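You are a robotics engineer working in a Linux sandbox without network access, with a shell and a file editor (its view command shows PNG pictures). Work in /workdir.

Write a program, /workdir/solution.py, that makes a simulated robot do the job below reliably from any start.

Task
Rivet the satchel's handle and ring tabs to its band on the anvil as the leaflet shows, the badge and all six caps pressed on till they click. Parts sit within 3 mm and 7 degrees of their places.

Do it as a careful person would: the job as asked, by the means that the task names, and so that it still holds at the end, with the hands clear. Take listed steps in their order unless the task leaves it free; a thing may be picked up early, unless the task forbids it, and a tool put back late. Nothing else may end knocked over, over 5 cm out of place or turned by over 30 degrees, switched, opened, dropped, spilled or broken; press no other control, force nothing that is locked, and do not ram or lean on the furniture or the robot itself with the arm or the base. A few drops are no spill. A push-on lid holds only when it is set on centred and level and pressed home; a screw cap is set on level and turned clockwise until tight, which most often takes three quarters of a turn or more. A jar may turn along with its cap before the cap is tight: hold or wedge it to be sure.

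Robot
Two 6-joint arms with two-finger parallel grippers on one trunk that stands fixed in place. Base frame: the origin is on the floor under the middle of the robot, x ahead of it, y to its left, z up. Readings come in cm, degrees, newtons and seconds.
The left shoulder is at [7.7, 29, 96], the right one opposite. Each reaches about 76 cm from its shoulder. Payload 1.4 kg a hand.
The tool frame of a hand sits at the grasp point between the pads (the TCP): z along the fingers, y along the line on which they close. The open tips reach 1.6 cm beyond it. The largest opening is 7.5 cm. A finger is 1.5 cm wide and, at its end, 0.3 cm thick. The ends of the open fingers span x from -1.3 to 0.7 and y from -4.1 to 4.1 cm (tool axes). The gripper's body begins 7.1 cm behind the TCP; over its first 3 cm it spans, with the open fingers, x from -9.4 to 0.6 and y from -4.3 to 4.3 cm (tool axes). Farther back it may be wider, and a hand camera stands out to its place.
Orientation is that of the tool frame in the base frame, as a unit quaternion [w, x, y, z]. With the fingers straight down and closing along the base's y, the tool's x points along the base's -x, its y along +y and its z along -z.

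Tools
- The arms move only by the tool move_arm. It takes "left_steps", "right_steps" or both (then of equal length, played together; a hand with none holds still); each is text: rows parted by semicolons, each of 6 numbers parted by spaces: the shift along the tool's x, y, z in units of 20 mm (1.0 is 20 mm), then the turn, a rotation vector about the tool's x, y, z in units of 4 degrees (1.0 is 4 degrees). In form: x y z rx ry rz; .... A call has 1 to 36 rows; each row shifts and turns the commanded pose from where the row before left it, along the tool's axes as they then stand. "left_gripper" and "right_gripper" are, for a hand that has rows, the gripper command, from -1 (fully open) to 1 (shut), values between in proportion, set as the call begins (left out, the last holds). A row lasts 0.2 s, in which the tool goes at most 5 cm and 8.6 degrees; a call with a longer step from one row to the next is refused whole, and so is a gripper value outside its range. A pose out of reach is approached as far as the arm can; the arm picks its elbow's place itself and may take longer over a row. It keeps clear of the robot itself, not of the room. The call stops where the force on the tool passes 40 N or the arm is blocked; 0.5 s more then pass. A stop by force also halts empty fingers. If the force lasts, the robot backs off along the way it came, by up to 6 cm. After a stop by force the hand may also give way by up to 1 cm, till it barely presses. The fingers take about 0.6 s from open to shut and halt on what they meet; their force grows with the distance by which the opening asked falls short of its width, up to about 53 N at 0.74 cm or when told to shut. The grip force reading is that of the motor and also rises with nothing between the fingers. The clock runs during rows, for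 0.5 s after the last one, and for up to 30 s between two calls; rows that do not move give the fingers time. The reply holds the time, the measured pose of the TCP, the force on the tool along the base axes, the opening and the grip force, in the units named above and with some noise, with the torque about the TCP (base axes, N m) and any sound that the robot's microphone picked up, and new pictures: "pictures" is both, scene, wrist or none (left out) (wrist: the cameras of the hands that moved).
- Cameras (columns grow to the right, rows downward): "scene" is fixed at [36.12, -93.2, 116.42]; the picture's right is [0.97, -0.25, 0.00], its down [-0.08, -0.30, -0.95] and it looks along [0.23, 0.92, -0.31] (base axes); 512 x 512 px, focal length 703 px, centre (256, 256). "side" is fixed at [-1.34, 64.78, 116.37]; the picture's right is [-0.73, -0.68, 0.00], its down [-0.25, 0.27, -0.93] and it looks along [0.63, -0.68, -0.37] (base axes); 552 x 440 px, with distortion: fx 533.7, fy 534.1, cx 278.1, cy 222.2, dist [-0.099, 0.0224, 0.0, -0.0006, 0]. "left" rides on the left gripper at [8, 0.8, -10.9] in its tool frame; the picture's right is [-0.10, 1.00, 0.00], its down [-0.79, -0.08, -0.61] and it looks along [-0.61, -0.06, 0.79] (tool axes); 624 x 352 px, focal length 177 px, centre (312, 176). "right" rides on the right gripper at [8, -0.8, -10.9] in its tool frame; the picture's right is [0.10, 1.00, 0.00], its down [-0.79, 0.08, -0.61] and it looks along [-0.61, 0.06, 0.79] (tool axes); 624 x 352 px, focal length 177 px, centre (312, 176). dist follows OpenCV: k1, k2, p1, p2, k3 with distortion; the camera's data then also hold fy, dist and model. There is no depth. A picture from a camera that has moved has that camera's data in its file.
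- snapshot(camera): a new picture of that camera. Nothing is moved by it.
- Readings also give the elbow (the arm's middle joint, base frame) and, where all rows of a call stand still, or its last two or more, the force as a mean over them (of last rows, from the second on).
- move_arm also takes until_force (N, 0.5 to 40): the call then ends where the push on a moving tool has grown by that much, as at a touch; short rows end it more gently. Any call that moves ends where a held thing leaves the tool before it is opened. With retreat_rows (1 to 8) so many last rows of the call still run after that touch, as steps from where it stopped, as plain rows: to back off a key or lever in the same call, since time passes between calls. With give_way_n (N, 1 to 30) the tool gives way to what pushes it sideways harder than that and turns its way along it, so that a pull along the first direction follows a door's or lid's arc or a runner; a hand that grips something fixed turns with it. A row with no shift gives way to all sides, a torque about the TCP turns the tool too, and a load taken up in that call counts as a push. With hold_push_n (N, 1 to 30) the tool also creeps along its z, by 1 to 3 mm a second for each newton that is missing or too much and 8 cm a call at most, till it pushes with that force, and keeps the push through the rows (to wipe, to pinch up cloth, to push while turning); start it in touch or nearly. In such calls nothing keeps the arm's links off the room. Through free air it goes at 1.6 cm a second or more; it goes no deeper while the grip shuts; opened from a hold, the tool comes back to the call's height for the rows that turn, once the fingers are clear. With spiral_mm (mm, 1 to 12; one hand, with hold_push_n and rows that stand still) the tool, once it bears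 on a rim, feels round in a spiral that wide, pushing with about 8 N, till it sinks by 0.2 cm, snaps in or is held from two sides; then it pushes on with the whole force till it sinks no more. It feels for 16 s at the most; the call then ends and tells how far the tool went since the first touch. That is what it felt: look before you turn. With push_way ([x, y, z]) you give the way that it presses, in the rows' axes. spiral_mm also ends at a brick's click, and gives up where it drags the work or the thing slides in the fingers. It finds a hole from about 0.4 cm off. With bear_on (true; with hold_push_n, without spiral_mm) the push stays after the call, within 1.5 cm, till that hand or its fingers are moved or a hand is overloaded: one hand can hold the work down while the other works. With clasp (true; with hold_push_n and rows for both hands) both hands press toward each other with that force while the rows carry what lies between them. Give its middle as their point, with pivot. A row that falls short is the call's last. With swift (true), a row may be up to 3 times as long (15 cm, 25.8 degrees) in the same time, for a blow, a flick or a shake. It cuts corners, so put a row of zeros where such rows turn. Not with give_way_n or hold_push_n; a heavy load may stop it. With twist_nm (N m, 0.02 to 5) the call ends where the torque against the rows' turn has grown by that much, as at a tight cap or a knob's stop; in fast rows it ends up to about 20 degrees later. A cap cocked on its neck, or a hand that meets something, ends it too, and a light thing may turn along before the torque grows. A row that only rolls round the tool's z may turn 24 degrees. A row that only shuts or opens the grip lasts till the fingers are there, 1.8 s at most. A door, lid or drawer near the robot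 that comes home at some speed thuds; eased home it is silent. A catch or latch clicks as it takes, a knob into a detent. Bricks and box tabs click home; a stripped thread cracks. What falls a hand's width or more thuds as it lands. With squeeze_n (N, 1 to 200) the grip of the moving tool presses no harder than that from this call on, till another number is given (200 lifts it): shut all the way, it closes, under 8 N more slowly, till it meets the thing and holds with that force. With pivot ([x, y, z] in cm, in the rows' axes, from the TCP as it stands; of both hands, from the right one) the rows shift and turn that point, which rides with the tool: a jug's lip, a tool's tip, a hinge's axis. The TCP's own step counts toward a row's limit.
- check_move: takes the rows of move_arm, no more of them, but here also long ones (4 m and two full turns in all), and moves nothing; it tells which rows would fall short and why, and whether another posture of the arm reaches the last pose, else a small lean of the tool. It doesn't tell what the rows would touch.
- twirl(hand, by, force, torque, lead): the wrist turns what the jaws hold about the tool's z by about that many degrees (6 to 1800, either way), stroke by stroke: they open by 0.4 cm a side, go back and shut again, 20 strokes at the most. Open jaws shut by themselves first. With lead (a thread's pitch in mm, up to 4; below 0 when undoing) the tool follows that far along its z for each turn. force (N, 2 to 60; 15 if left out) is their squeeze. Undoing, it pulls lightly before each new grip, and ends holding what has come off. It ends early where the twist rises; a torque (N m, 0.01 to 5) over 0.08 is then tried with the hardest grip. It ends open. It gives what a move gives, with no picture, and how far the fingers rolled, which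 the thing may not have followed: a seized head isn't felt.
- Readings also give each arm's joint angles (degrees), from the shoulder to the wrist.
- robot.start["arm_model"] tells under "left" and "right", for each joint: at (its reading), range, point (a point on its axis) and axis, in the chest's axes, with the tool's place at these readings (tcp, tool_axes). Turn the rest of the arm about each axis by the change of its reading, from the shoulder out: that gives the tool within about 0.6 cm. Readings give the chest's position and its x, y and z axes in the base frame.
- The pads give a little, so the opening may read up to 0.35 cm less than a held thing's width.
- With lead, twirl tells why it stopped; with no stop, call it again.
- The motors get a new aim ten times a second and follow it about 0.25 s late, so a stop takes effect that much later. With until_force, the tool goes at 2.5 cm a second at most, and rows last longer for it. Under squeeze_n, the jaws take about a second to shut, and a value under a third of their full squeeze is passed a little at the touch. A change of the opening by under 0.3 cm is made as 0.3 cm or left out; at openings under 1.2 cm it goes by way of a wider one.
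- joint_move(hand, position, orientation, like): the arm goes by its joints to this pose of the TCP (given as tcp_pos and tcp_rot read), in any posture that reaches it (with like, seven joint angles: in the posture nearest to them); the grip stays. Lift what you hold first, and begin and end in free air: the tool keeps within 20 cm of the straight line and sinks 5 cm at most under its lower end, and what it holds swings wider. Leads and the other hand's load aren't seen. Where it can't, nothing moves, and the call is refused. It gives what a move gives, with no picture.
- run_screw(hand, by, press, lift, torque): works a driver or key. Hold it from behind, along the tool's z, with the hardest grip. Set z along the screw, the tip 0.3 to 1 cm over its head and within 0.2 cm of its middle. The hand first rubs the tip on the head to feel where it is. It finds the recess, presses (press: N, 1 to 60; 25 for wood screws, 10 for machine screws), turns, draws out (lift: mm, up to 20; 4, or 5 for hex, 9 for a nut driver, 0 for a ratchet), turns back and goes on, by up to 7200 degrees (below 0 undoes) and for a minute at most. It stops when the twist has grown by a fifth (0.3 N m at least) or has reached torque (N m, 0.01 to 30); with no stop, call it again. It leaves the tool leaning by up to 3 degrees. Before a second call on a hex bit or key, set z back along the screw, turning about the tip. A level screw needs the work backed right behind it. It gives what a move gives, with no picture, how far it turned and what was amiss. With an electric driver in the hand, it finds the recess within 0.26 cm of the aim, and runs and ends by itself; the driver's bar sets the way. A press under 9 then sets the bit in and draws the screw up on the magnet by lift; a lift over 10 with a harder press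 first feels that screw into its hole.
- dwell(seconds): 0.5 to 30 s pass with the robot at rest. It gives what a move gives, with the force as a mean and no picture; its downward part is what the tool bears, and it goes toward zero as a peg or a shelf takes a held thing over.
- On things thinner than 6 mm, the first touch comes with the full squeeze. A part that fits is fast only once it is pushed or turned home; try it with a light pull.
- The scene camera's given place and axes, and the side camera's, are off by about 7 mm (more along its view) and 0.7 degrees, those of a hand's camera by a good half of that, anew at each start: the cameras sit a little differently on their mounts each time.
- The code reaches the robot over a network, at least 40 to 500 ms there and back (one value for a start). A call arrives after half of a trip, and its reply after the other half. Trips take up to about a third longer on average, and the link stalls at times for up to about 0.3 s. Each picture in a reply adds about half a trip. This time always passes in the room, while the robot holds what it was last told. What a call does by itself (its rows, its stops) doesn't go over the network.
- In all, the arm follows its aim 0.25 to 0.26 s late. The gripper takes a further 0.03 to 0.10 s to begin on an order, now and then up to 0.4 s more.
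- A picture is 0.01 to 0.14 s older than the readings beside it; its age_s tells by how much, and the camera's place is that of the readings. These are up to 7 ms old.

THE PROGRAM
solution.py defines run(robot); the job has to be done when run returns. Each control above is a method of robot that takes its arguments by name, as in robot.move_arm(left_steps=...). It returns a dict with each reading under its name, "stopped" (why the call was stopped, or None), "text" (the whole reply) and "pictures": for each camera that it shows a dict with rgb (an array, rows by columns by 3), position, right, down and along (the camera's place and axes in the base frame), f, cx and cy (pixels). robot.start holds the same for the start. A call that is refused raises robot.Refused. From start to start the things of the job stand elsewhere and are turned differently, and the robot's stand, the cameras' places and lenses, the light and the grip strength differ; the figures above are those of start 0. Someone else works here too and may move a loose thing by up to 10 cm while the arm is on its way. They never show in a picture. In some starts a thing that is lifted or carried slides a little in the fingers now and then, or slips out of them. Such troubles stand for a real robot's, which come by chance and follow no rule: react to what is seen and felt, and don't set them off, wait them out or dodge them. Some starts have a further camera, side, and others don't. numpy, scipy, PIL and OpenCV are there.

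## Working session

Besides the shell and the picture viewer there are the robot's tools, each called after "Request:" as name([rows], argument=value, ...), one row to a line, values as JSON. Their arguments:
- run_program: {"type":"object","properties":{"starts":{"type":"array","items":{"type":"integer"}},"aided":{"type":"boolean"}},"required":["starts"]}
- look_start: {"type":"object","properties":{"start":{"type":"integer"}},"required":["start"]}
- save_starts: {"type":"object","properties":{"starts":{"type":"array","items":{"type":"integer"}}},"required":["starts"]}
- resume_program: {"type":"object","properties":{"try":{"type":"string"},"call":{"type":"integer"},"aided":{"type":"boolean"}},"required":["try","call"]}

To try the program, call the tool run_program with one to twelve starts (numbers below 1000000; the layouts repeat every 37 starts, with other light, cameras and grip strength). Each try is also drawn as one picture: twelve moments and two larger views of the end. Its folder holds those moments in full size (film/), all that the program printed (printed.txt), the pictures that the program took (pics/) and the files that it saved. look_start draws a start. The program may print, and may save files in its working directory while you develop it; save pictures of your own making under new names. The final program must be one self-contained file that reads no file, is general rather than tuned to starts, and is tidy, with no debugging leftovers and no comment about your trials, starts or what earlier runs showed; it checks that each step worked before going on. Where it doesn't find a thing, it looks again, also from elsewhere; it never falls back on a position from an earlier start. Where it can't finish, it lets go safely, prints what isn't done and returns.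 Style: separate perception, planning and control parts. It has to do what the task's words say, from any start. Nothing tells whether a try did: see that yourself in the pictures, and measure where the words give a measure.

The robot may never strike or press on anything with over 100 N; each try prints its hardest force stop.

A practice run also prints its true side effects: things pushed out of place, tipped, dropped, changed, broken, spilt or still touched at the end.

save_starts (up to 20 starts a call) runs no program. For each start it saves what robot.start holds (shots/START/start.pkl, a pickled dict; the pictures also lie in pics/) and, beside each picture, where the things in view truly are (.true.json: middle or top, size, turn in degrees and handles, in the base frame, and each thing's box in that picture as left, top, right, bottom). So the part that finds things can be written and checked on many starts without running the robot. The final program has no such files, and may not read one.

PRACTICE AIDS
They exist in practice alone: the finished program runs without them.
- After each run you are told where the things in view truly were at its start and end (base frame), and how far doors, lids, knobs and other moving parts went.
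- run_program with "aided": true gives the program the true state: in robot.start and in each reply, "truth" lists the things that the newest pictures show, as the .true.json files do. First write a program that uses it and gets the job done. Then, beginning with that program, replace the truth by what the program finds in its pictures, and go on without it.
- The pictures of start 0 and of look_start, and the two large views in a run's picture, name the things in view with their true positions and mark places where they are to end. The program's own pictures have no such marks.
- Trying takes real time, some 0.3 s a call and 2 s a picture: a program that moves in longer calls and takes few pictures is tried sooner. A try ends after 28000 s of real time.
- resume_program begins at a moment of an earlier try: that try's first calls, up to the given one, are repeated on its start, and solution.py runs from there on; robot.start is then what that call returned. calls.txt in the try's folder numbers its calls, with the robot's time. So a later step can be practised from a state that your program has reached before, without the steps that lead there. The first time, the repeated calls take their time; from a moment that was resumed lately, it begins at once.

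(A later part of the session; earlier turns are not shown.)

```bash
cd /workdir && ls && wc -l src/*.py dev/*.py && cat mk.sh && cat src/0*.py src/10_geometry.py
```

```text
__pycache__
dev
mk.sh
pics
runs
shots
solution.py
src
start0
tmp
   152 src/10_geometry.py
   323 src/20_camera.py
   172 src/21_shapes.py
    61 src/22_parts.py
   200 src/23_find.py
    18 src/24_scene.py
    52 src/25_scene.py
   148 src/30_plan.py
   156 src/40_arm.py
   167 src/50_hands.py
    57 dev/base.py
    80 dev/cal.py
    48 dev/closeups.py
    40 dev/dims.py
    19 dev/explore.py
    50 dev/harness.py
    21 dev/kin.py
    15 dev/mont.py
    66 dev/off.py
   159 dev/old_job.py
    68 dev/old_parts.py
    46 dev/rect.py
    94 dev/sfm.py
    11 dev/survey1.py
    16 dev/util.py
    28 dev/x1.py
     7 dev/x2.py
    14 dev/x3.py
    21 dev/x4.py
     9 dev/x5.py
    72 dev/xlib.py
  2390 total
#!/bin/sh
cd /workdir; cat src/*.py dev/harness.py "$@" > solution.py; python3 -m py_compile solution.py
"""Rivets a satchel's handle and ring tabs to its band on the anvil.

The file has four parts: geometry, perception, planning and control; the job at the end ties
them together. Lengths are in cm, angles in degrees, and poses are 4 x 4 matrices.
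"""
import functools
import itertools

import cv2
import numpy as np
from scipy.spatial import ConvexHull
from scipy.spatial.transform import Rotation

# =============================================================================================
# Geometry
# =============================================================================================

X, Y, Z = np.eye(3)


def norm(v):
    return np.linalg.norm(v, axis=-1)


def dot(a, b):
    return np.sum(a * b, -1)


def unit(v):
    return v / np.maximum(norm(v), 1e-12)[..., None]


def wrap(angle, period=360.0):
    return (angle + period / 2) % period - period / 2


def heading(v):
    return np.degrees(np.arctan2(v[1], v[0]))


def angle_between(a, b):
    return np.degrees(np.arctan2(norm(np.cross(a, b)), np.dot(a, b)))


def pose(place=(0, 0, 0), turn=(0, 0, 0)):
    """The pose with this origin and this rotation vector."""
    matrix = np.eye(4)
    matrix[:3, :3] = cv2.Rodrigues(np.radians(np.asarray(turn, float)))[0]
    matrix[:3, 3] = place
    return matrix


def frame(place, x, y, z):
    matrix = np.eye(4)
    matrix[:3] = np.column_stack([x, y, z, place])
    return matrix


def inverse(matrix):
    result = np.eye(4)
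    result[:3, :3] = matrix[:3, :3].T
    result[:3, 3] = -matrix[:3, 3] @ matrix[:3, :3]
    return result


def apply(matrix, points):
    return np.asarray(points) @ matrix[:3, :3].T + matrix[:3, 3]


def turn_of(matrix):
    return Rotation.from_matrix(matrix[..., :3, :3]).as_rotvec(degrees=True)


def shifted(matrix, shift):
    return pose(shift) @ matrix


def nudged(matrix, twist):
    """The pose shifted by twist[:3] and turned about its own origin by twist[3:], in outer axes."""
    result = pose(turn=twist[3:]) @ matrix
    result[:3, 3] = matrix[:3, 3] + twist[:3]
    return result


def twist_between(start, end):
    """The twist that nudges start to end."""
    return np.r_[end[:3, 3] - start[:3, 3], turn_of(end @ inverse(start))]


def pointing(place, yaw, tilt=0.0, lean=0.0):
    """A tool pose with the fingers down, tilted towards the heading yaw and leaning sideways."""
    return (pose(place, yaw * Z) @ pose(turn=(180 - tilt) * Y) @ pose(turn=lean * X))


class Kinematics:
    """The joints of one arm, as its readings describe them."""

    LIMITS = np.array([[-148, 173], [-88, 118], [14, 175], [-88, 88], [2, 178], [-118, 118]])
    SHOULDER, UPPER_ARM, FOREARM, WRIST, FLANGE = 2.0, 26.4, (24.5, 6.0), 7.4, (4.4, 16.63)

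    def __init__(self, hand, chest):
        self.sign = 1 if hand == "right" else -1
        self.base = np.asarray(chest) + [6.0, -30.0 * self.sign, 0]

    def chain(self, joints):
        """The tool's pose, and each joint's axis and a point on it."""
        links = [((0, 0, 0), self.sign * Z, 0), (self.SHOULDER * X, Y, 0),
                 (self.UPPER_ARM * Z, Y, 90), ((self.FOREARM[0], 0, self.FOREARM[1]), Y, 90),
                 (-self.WRIST * Z, -self.sign * X, 90), ((0, 0, 0), -self.sign * Z, 0)]
        link, axes, points = pose(self.base), [], []
        for (offset, axis, zero), angle in zip(links, joints):
            link = link @ pose(offset, axis * (angle - zero))
            axes.append(link[:3, :3] @ axis)
            points.append(link[:3, 3])
        tool = link @ pose((-self.FLANGE[0], 0, -self.FLANGE[1]), 180 * Y)
        return tool, np.array(axes), np.array(points)

    def tool(self, joints):
        return self.chain(joints)[0]

    def joints(self, tool):
        """The joint angles for one or many tool poses; with the arm stretched out if too far."""
        x, _, z, place = np.moveaxis(tool[..., :3, :], -1, 0)
        wrist = place - self.FLANGE[0] * x - self.FLANGE[1] * z - self.base
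        swing = np.arctan2(wrist[..., 1], wrist[..., 0])
        out = np.stack([np.cos(swing), np.sin(swing), 0 * swing], -1)
        pitch = np.arctan2(dot(z, out), z[..., 2]) % (2 * np.pi)
        lean = np.arcsin(np.clip(z[..., 1] * out[..., 0] - z[..., 0] * out[..., 1], -1, 1))
        back = np.cos(pitch)[..., None] * out - np.sin(pitch)[..., None] * Z
        roll = np.arctan2(dot(np.cross(back, x), z), dot(back, x))
        u = dot(wrist, out) - self.SHOULDER - self.WRIST * np.sin(pitch)
        v = wrist[..., 2] - self.WRIST * np.cos(pitch)
        a, b = self.UPPER_ARM, np.hypot(*self.FOREARM)
        bend = np.arccos(np.clip((u * u + v * v - a * a - b * b) / (2 * a * b), -1, 1))
        lift = np.arctan2(u, v) - np.arctan2(b * np.sin(bend), a + b * np.cos(bend))
        elbow = bend + np.arctan2(self.FOREARM[1], self.FOREARM[0])
        return np.degrees(np.stack([self.sign * swing, lift, elbow, pitch - lift - elbow,
                                    np.pi / 2 - self.sign * lean, self.sign * roll], -1))

    def margins(self, joints):
        """How far each joint is from its limits."""
        return np.minimum(joints - self.LIMITS[:, 0], self.LIMITS[:, 1] - joints)

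    def loads(self, joints):
        """The torque of the arm's own weight on each joint, in N m."""
        tool, axes, points = self.chain(joints)
        masses = np.array([0, 1.2, 1.0, 0.45, 0.4, 0.7])
        centres = np.array([points[0], points[1:3].mean(0), points[2:4].mean(0), points[3],
                            points[4], points[4] + 7 * tool[:3, 2]])
        beyond = np.triu(np.ones((6, 6))) * masses
        levers = beyond @ centres - beyond.sum(1)[:, None] * points
        return 0.0981 * (axes[:, 1] * levers[:, 0] - axes[:, 0] * levers[:, 1])cat: 'src/0*.py': No such file or directory
```

```bash
cd /workdir && cat src/20_camera.py src/21_shapes.py
```

```text
# =============================================================================================
# Perception
# =============================================================================================

TABLE = 74.0
FINGER_END = 1.6


class Eye:
    """The camera of one hand, and what is known of how its true pose differs from the read one.

    The differences are joint offsets, the joints' sag under the arm's weight, the camera's seat
    on its mount, and a shift of the whole arm.
    """

    SPREAD = np.r_[0.4, 0.8, 0.7, 2, 1.5, 2.5, 0.04, 0.07, 0.3, 0.5, [0.08] * 3, [0.2] * 3, 1, 0.4, 0.4]
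    SAG = np.array([0.06, 0.08, 0.3, 0.7])  # degrees per N m

    def __init__(self, hand, start):
        self.hand = hand
        self.kinematics = Kinematics(hand, start["chest position"])
        self.read_mount = inverse(read_tool(start, hand)) @ read_camera(start["pictures"][hand])
        self.grip = inverse(self.read_mount)  # the pose of the fingers in the camera's axes
        self.errors = np.zeros(len(self.SPREAD))
        self.lash = np.zeros(6)  # how far the joints trail their motors at present
        self.white = None

    def bend(self, joints):
        """How far the true joint angles are from the read ones."""
        sag = (self.SAG + self.errors[6:10]) * self.kinematics.loads(joints)[1:5]
        return self.errors[:6] + np.r_[0, sag, 0]

    def seat(self):
        return inverse(self.grip) @ pose(self.errors[10:13], self.errors[13:16])

    def camera(self, joints, slack=0):
        """The true camera pose, and how it is nudged by each joint and by each of the errors."""
        tool, axes, points = self.kinematics.chain(joints + self.bend(joints) + slack)
        camera = tool @ self.seat()
        by_joint = np.c_[np.radians(np.cross(axes, camera[:3, 3] - points)), axes].T
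        by_sag = by_joint[:, 1:5] * self.kinematics.loads(joints)[1:5]
        by_errors = np.c_[by_joint, by_sag, np.kron(np.eye(2), camera[:3, :3]), np.eye(6, 3)]
        return shifted(camera, self.errors[16:]), by_joint, by_errors

    def fingers(self, joints):
        """The true pose of the fingers at these joint readings."""
        tool = self.kinematics.tool(joints + self.bend(joints))
        return shifted(tool @ self.seat() @ self.grip, self.errors[16:])

    def joints_for(self, fingers):
        """The joint readings at which the fingers truly have this pose."""
        tool = shifted(fingers, -self.errors[16:]) @ inverse(self.seat() @ self.grip)
        true = self.kinematics.joints(tool)
        return true - self.bend(true - self.errors[:6])


def read_tool(reply, hand):
    turn = Rotation.from_quat(np.roll(reply[hand + "_tcp_rot"], -1))
    return pose(reply[hand + "_tcp_pos"], turn.as_rotvec(degrees=True))


def read_camera(picture):
    axes = np.column_stack([picture["right"], picture["down"], picture["along"]])
    return pose(picture["position"], turn_of(axes))


def hull(points):
    return cv2.convexHull(np.asarray(points, np.float32), returnPoints=False)[:, 0]


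def fill(mask, outline, value=1):
    corners = np.round(np.clip(outline, -2000, 2000) * 16).astype(np.int32)
    cv2.fillConvexPoly(mask, corners[hull(outline)], value, shift=4)


def finger_solids(opening):
    """The two fingers in the tool frame, each as a stack of convex pieces."""
    # height above the tip, x of the slanted edge, y of the inner and of the outer face
    sections = [(0, -0.52, 0.0, 0.27), (2.64, -2.77, 0.07, 0.75), (5, -5.03, 0.27, 1.74),
                (5.8, -9.4, 0.3, 2.1), (8.7, -9.4, 0.3, 2.5)]
    return [np.array([(x, side * (opening / 2 + y), FINGER_END - height)
                      for height, edge, *faces in pair for x in (edge, 0.7) for y in faces])
            for pair in zip(sections, sections[1:]) for side in (-1, 1)]


class View:
    """One picture of a hand camera, white-balanced on the table."""

    SLACK = np.array([0.07, 0.04, 0.06, 0.06, 0.07, 0.07])  # how far the joints may be from the model

    def __init__(self, eye, reply):
        picture = reply["pictures"][eye.hand]
        self.eye = eye
        self.focal = picture["f"]
        self.centre = np.array([picture["cx"], picture["cy"]]) - 0.5
        self.opening = reply[eye.hand + "_grip_width"]
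        self.joints = eye.kinematics.joints(read_camera(picture) @ inverse(eye.read_mount)) + eye.lash
        self.slack = np.zeros(6)
        self.update()
        self.raw, self.channels = picture["rgb"], {}
        self.clear = self.beside_gripper()
        self.white = self.table_colour()

    def update(self):
        self.camera, self.by_slack, self.by_errors = self.eye.camera(self.joints, self.slack)

    @property
    def fingers(self):
        return self.camera @ self.eye.grip

    def pixels(self, seen):
        """The pixels of points given in the camera's axes."""
        return seen[..., :2] / np.maximum(seen[..., 2:], 0.5) * self.focal + self.centre

    def project(self, points):
        return self.pixels(apply(inverse(self.camera), points))

    def rays(self, pixels):
        flat = (np.asarray(pixels) - self.centre) / self.focal
        return np.concatenate([flat, np.ones_like(flat[..., :1])], -1) @ self.camera[:3, :3].T

    def on_level(self, pixels, level):
        """The points at this height that the pixels show."""
        rays = self.rays(pixels)
        depth = (level - self.camera[2, 3]) / np.minimum(rays[..., 2:], -1e-3)
        return self.camera[:3, 3] + rays * depth

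    def scale(self, points):
        """Pixels per cm at these points."""
        return self.focal / np.maximum((points - self.camera[:3, 3]) @ self.camera[:3, 2], 0.5)

    def beside_gripper(self, margin=2):
        mask = np.zeros(self.raw.shape[:2], np.uint8)
        body = np.array(list(itertools.product((-9.4, 0.7), (-4.6, 4.6), (-6.8, -10.0))))
        for solid in finger_solids(self.opening) + [body]:
            fill(mask, self.pixels(apply(self.eye.grip, solid)))
        return 1 - cv2.dilate(mask, np.ones((2 * margin + 1,) * 2, np.uint8))

    def table_colour(self):
        """The commonest greyish colour where the table should be."""
        rows, columns = np.nonzero(self.clear[::4, ::4])
        spots = self.on_level(np.c_[columns, rows] * 4.0, TABLE)
        colours = self.raw[rows * 4, columns * 4].astype(np.float32) + 1
        tint = np.log(colours[:, 2] / colours[:, 0])
        keep = ((abs(spots[:, 0] - 45) < 22) & (abs(spots[:, 1] - 5) < 35) & (abs(tint - 0.12) < 0.2)
                & (colours[:, 1] > 55))
        if keep.sum() < 50:
            return np.full(3, 130, np.float32) if self.eye.white is None else self.eye.white
        self.eye.white = np.median(colours[keep], 0)
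        return self.eye.white

    def channel(self, name):
        """The picture as "rgb", "grey", "blue", "red" or "gold"; the table is 1 or 0, brown is below 0."""
        if name not in self.channels:
            image = self.raw.astype(np.float32) / self.white
            red, green, blue = image.transpose(2, 0, 1)
            if name == "grey":
                image = (red + green + blue) / 3
            elif name == "blue":
                image = blue.copy()
            elif name == "red":
                image = (red - green) / (red + green + 0.15)
            elif name == "gold":
                image = 2 * ((green - blue) / (green + blue + 0.15) - 1.2 * self.channel("red"))
            self.channels[name] = image
        return self.channels[name]

    def shows(self, points):
        return sample(self.clear, self.project(points), cv2.INTER_NEAREST) > 0


def sample(image, pixels, method=cv2.INTER_LINEAR):
    """The image's values at pixels of any array shape; zero outside it."""
    flat = np.asarray(pixels, np.float32).reshape(-1, 2)
    padded = np.resize(flat, (len(flat) // 512 + 1, 512, 2)) if len(flat) else np.zeros((1, 1, 2), np.float32)
    values = cv2.remap(image, padded, None, method).reshape(-1, *image.shape[2:])
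    return values[:len(flat)].reshape(np.shape(pixels)[:-1] + image.shape[2:])


class Body:
    """A rigid thing: its shape, its pose, and how far that may be from a first guess."""

    def __init__(self, shape, guess, spread=(0,) * 6):
        self.shape = shape
        self.pose = guess.copy()
        self.holder = None  # the eye of the hand that holds it; the pose is then in the tool frame
        self.expect(spread)

    def expect(self, spread):
        self.guess, self.spread = self.pose.copy(), np.maximum(spread, 1e-4)

    @property
    def place(self):
        return self.pose[:3, 3]


class Sighting:
    """Where points of a body were found in a view, each measured along one picture direction."""

    def __init__(self, view, body, points, directions, pixels, noise):
        self.view, self.body, self.points, self.directions = view, body, points, directions
        self.offsets = np.sum(directions * pixels, 1)
        self.noise = np.broadcast_to(noise, len(points))

    def linearise(self):
        """The misfit in pixels and its slopes by nudges of the camera and of the body."""
        view, body = self.view, self.body
        outer = view.fingers if body.holder is view.eye else np.eye(4)
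        world = apply(outer @ body.pose, self.points)
        seen = apply(inverse(view.camera), world)
        misfit = np.sum(self.directions * view.pixels(seen), 1) - self.offsets
        depth = np.maximum(seen[:, 2:], 0.5)
        along = -np.sum(self.directions * seen[:, :2], 1, keepdims=True) / depth
        slope = (np.c_[self.directions, along] * view.focal / depth) @ view.camera[:3, :3].T
        by_camera = -np.c_[slope, np.radians(np.cross(world - view.camera[:3, 3], slope))]
        slope = slope @ outer[:3, :3]
        by_body = np.c_[slope, np.radians(np.cross(self.points @ body.pose[:3, :3].T, slope))]
        return misfit, by_camera * (body.holder is not view.eye), by_body


def adjust(sightings, bodies=(), views=(), eyes=(), tolerance=1.0, rounds=2):
    """Moves the given bodies, views and eyes to fit the sightings; returns the covariances."""
    slots, size = {}, 0
    for item in (*bodies, *views, *eyes):
        width = len(Eye.SPREAD) if item in eyes else 6
        slots[item], size = np.arange(size, size + width), size + width
    for _ in range(rounds):
        weights = np.concatenate([b.spread for b in bodies] + [View.SLACK] * len(views)
                                 + [Eye.SPREAD] * len(eyes)) ** -2.0
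        gradient = weights * np.concatenate([twist_between(b.guess, b.pose) for b in bodies]
                                            + [v.slack for v in views] + [e.errors for e in eyes])
        normal = np.diag(weights)
        for sighting in sightings:
            view = sighting.view
            misfit, by_camera, by_body = sighting.linearise()
            blocks = [(slots[item], slope) for item, slope in (
                (sighting.body, by_body), (view, by_camera @ view.by_slack),
                (view.eye, by_camera @ view.by_errors)) if item in slots]
            if blocks:
                index, slope = np.concatenate([b[0] for b in blocks]), np.hstack([b[1] for b in blocks])
                weight = sighting.noise ** -2.0 / (1 + (misfit / tolerance) ** 2)
                normal[np.ix_(index, index)] += slope.T @ (slope * weight[:, None])
                gradient[index] += slope.T @ (weight * misfit)
        covariance = np.linalg.inv(normal)
        step = -covariance @ gradient
        for body in bodies:
            body.pose = nudged(body.pose, step[slots[body]])
        for eye in eyes:
            eye.errors = eye.errors + step[slots[eye]]
        for view in views:
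            view.slack = view.slack + step[slots[view]]
            view.update()
    return {item: covariance[np.ix_(slot, slot)] for item, slot in slots.items()}


def gold_spots(view):
    """The middles of the gold patches that are about as big as a post or a cap."""
    gold = cv2.GaussianBlur(view.channel("gold"), (0, 0), 0.9)
    count, labels, boxes, _ = cv2.connectedComponentsWithStats((gold > 0.14).astype(np.uint8))
    spots = []
    for label in range(1, count):
        left, top, width, height, area = boxes[label]
        if area < 5 or max(width, height) > 60 or min(left, top) < 2:
            continue
        window = np.s_[top - 2:top + height + 2, left - 2:left + width + 2]
        if view.clear[window].shape != (height + 4, width + 4) or not view.clear[window].all():
            continue
        patch = gold[window] * (labels[window] == label)
        weight = np.clip(patch / patch.max() * 2.5 - 0.5, 0, 1)
        rows, columns = np.indices(weight.shape)
        pixel = np.array([np.sum(weight * columns), np.sum(weight * rows)]) / weight.sum()
        pixel += [left - 2, top - 2]
        place = view.on_level(pixel, TABLE + 0.5)
        area = weight.sum() / view.scale(place) ** 2 / norm(view.rays(pixel))
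        if patch.max() > 0.2 and 0.35 < area < 2.0 and 12 < place[0] < 82 and abs(place[1]) < 60:
            spots.append(pixel)
    return np.reshape(spots, (-1, 2))


def match_patterns(seen, known, reach):
    """Pairs points of two plane patterns that differ by a small shift, turn and scale."""
    seen, known = seen[:, 0] + 1j * seen[:, 1], known[:, 0] + 1j * known[:, 1]
    best, pairs = 0, []
    for a, b in zip(*np.nonzero(abs(seen[:, None] - known) < reach)):
        for scale, turn in itertools.product((0.92, 1, 1.08), np.radians(np.linspace(-1.2, 1.2, 7) * reach)):
            gaps = abs(((seen - seen[a]) * scale * np.exp(1j * turn) + known[b])[:, None] - known)
            score = np.exp(-(gaps.min(1) / 1.2) ** 2).sum()
            if score > best:
                best = score
                pairs = [(i, j) for i, j in enumerate(gaps.argmin(1))
                         if gaps[i, j] < 1.5 and gaps[:, j].argmin() == i]
    return pairs if len(pairs) >= 3 else []


def calibrate_on_spots(views):
    """Finds the eyes' errors from how the small gold parts line up between views."""
    def sight(view, body, pixel):
        return Sighting(view, body, np.zeros((2, 3)), np.eye(2), np.array([pixel] * 2), 0.5)

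    marks, sightings, done = [], [], []
    for view in views:
        view.update()
        pixels = gold_spots(view)
        known = sum(other.eye is view.eye for other in done)
        done.append(view)
        eyes = list({other.eye: 0 for other in done})
        pairs = []
        if marks and len(pixels):
            pairs = match_patterns(view.on_level(pixels, TABLE + 0.5), np.array([m.place for m in marks]),
                                   8.0 if known < 2 else 3.0)
        if pairs:
            adjust(sightings + [sight(view, marks[j], pixels[i]) for i, j in pairs], marks, done, eyes, 4.0, 4)
        for pixel in pixels:
            gaps = [norm(view.project(mark.place) - pixel) for mark in marks]
            if not gaps or min(gaps) > 3 + 0.4 * view.scale(view.on_level(pixel, TABLE)):
                marks.append(Body(None, pose(view.on_level(pixel, TABLE + 0.45)), (5, 5, 0.3, 0, 0, 0)))
                gaps.append(0)
            sightings.append(sight(view, marks[np.argmin(gaps)], pixel))
        adjust(sightings, marks, done, eyes, 1.0, 2)
    adjust(sightings, marks, done, eyes, 0.7, 4)
    return marks, sightings


class Piece:
    """A convex piece of a shape. Its look names a channel and whether it is high (1), low (-1)
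    or just different (0) inside the outline; a piece with no look only hides things."""

    def __init__(self, corners, look=None, solid=True):
        self.corners, self.look = np.array(corners, float), look
        self.planes = np.unique(ConvexHull(self.corners).equations.round(6), axis=0) if solid else None

    def crossed(self, origin, points, margin):
        """How far along each sight line (1 is at the point) it enters the piece; inf if never."""
        gap = -(self.planes[:, :3] @ origin + self.planes[:, 3] - margin)
        rate = (points - origin) @ self.planes[:, :3].T
        share = gap / np.where(abs(rate) < 1e-9, 1e-9, rate)
        enter = np.where(rate <= -1e-9, share, 0).max(1)
        return np.where(enter < np.where(rate > -1e-9, share, np.inf).min(1), enter, np.inf)


def prism(outline, *levels):
    return np.vstack([np.c_[outline, np.full(len(outline), level)] for level in levels])


def circle(radius, x=0.0, y=0.0, count=16):
    angles = np.arange(count) * 2 * np.pi / count
    return np.c_[np.cos(angles), np.sin(angles)] * radius + [x, y]


def rectangle(half_length, half_width, corner=0.0):
    signs = np.array([(1, 1), (-1, 1), (-1, -1), (1, -1)])
    centres = signs * [half_length - corner, half_width - corner]
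    return np.vstack([circle(corner, *centre, count=16 if corner else 1) for centre in centres])


def turned(*profile):
    """The corners of a round piece, from (radius, height) pairs."""
    return np.vstack([prism(circle(radius), level) for radius, level in profile])


def outer_frame(view, body):
    return view.fingers @ body.pose if body.holder is view.eye else body.pose


def hidden(view, points, blockers, margin=0.0):
    """Which of the points lie behind one of the bodies."""
    result, origin = np.zeros(len(points), bool), view.camera[:3, 3]
    for blocker in blockers:
        if blocker.holder in (None, view.eye):
            inward = inverse(outer_frame(view, blocker))
            start, ends = apply(inward, origin), apply(inward, points)
            miss = norm(np.cross(unit(ends - start), blocker.shape.middle - start))
            if miss.min() < blocker.shape.radius + margin:
                for piece in blocker.shape.solids:
                    result |= piece.crossed(start, ends, margin) < 1
    return result


def outline_samples(view, body, blockers=(), spacing=2.0):
    """Yields each look with the visible points of its outlines, their pixels and outward normals."""
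    placed = outer_frame(view, body)
    to_camera = inverse(view.camera) @ placed
    origin = inverse(to_camera)[:3, 3]
    margin = 1.0 / view.scale(placed[:3, 3])
    blockers = [blocker for blocker in blockers if blocker is not body]
    for piece in body.shape.pieces:
        seen = apply(to_camera, piece.corners)
        if piece.look is None or seen[:, 2].min() < 1.5:
            continue
        order = hull(view.pixels(seen))
        corners, seen = piece.corners[order], seen[order]
        sides = np.roll(view.pixels(seen), -1, 0) - view.pixels(seen)
        lengths = np.maximum(norm(sides), 1e-6)
        count = int(np.clip(lengths.sum() / spacing, 10, 700))
        run = (np.arange(count) + 0.5) / count * lengths.sum()
        side = np.searchsorted(np.cumsum(lengths), run)
        after = (side + 1) % len(corners)
        share = 1 - (np.cumsum(lengths)[side] - run) / lengths[side]
        share = share * seen[side, 2] / (share * seen[side, 2] + (1 - share) * seen[after, 2])
        points = corners[side] + share[:, None] * (corners[after] - corners[side])
        normals = unit(sides[side])[:, ::-1] * [1, -1]
        pixels = view.pixels(apply(to_camera, points))
        keep = np.all([sample(view.clear, pixels + step * normals, cv2.INTER_NEAREST) for step in (-2, 2)], 0)
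        if piece.look == GOLD and norm(placed[:3, 3] - view.fingers[:3, 3]) < 6:
            hand = Body(gripper(round(view.opening, 1), False), view.fingers)
            beside = (pixels + step * normals for step in (-0.5, 1.8))
            depths = apply(to_camera, points)[:, 2:] + 0.3
            keep = ~np.any([hidden(view, view.camera[:3, 3] + view.rays(spots) * depths, [hand], 0.03)
                            for spots in beside], 0)
        for other in body.shape.solids:
            if other is not piece and keep.any():
                if other.look == piece.look and piece.planes is not None:
                    keep &= np.isinf(other.crossed(origin, points, 0.5 * margin))
                else:
                    keep &= other.crossed(origin, points, -0.02) > 0.995
        if keep.any():
            nearer = points + 0.4 * unit(origin - points)
            keep &= ~hidden(view, apply(placed, nearer), blockers, min(margin, 0.12))
        if keep.any():
            yield piece.look, points[keep], pixels[keep], normals[keep]


def trace(view, body, reach=2.0, blockers=(), noise=0.6):
    """Finds the body's outlines within about reach pixels of where its pose puts them."""
    steps = np.arange(-np.ceil(reach + 2.5), np.ceil(reach + 2.5) + 0.1, 0.5)
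    found, tried = [], 0
    for (name, sign), points, pixels, normals in outline_samples(view, body, blockers):
        spots = pixels[:, None] + steps[:, None] * normals[:, None]
        sideways = normals[:, None, ::-1] * [0.7, -0.7]
        profile = sum(sample(view.channel(name), spots + k * sideways) for k in (-1, 0, 1)) / 3
        change = profile[:, :-3] - profile[:, 3:]
        change = np.maximum(sign * change, 0) if sign else norm(change) / np.sqrt(3)
        offsets = (steps[:-3] + steps[3:]) / 2
        peak = np.argmax(change * np.exp(-0.5 * (offsets / reach) ** 2) * (abs(offsets) <= reach + 0.5), 1)
        near = abs(offsets - offsets[peak, None]) <= 1.6
        strength = np.max(change * near, 1)
        weight = np.maximum(change - 0.5 * strength[:, None], 0) * near + 1e-9
        shift = weight @ offsets / weight.sum(1)
        good = strength > 0.04
        tried += len(points)
        found.append((points[good], normals[good], (pixels + shift[:, None] * normals)[good],
                      noise * np.hypot(1, 0.08 / strength[good])))
    if not found:
        found = [(np.zeros((0, 3)), np.zeros((0, 2)), np.zeros((0, 2)), np.zeros(0))]
    sighting = Sighting(view, body, *map(np.concatenate, zip(*found)))
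    sighting.tried = tried
    return sighting


LIGHT, DARK, GOLD, RED, GREEN, ANY = ("grey", 1), ("grey", -1), ("gold", 1), ("red", 1), ("red", -1), ("rgb", 0)


def edge_points(corners, spacing=0.3):
    """Points along the edges of a convex piece."""
    solid = ConvexHull(corners)
    points = [corners[solid.vertices]]
    for face, (triangle, neighbours) in enumerate(zip(solid.simplices, solid.neighbors)):
        for opposite, other in enumerate(neighbours):
            if face < other and solid.equations[face, :3] @ solid.equations[other, :3] < 0.999:
                start, end = corners[np.delete(triangle, opposite)]
                points.append(np.linspace(start, end, int(norm(end - start) / spacing) + 2)[1:-1])
    points = np.vstack(points)
    return points[np.unique((points / (0.7 * spacing)).round(), axis=0, return_index=True)[1]]


class Shape:
    """The convex pieces of a kind of thing, in its own frame."""

    def __init__(self, name, pieces):
        self.name, self.pieces = name, pieces
        self.solids = [piece for piece in pieces if piece.planes is not None]
        self.corners = np.vstack([piece.corners for piece in pieces])
        self.middle = (self.corners.min(0) + self.corners.max(0)) / 2
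        self.radius = norm(self.corners - self.middle).max()
        self.edges = np.vstack([edge_points(piece.corners) for piece in self.solids])

    def distance(self, points):
        """Roughly how far the nearest of the points is from the shape; below zero inside it."""
        points = points[np.all((points > self.corners.min(0) - 1.5) & (points < self.corners.max(0) + 1.5), 1)]
        return min((points @ piece.planes[:, :3].T + piece.planes[:, 3]).max(1).min(initial=1.5)
                   for piece in self.solids)


def holes(places, radius, level, look):
    return [Piece(prism(circle(radius, x), level), look, solid=False) for x in places]


def tube(path, radii, look):
    """A bent tube along a path in the x-z plane."""
    normals = unit(np.gradient(path, axis=0, edge_order=2)) @ [[0, 0, 1], [-1, 0, 0]]
    rings = [(x, 0, z) + circle(radius, count=12) @ [Y, normal]
             for (x, z), normal, radius in zip(path, normals, radii)]
    return [Piece(np.vstack(pair), look) for pair in zip(rings, rings[1:])]
```

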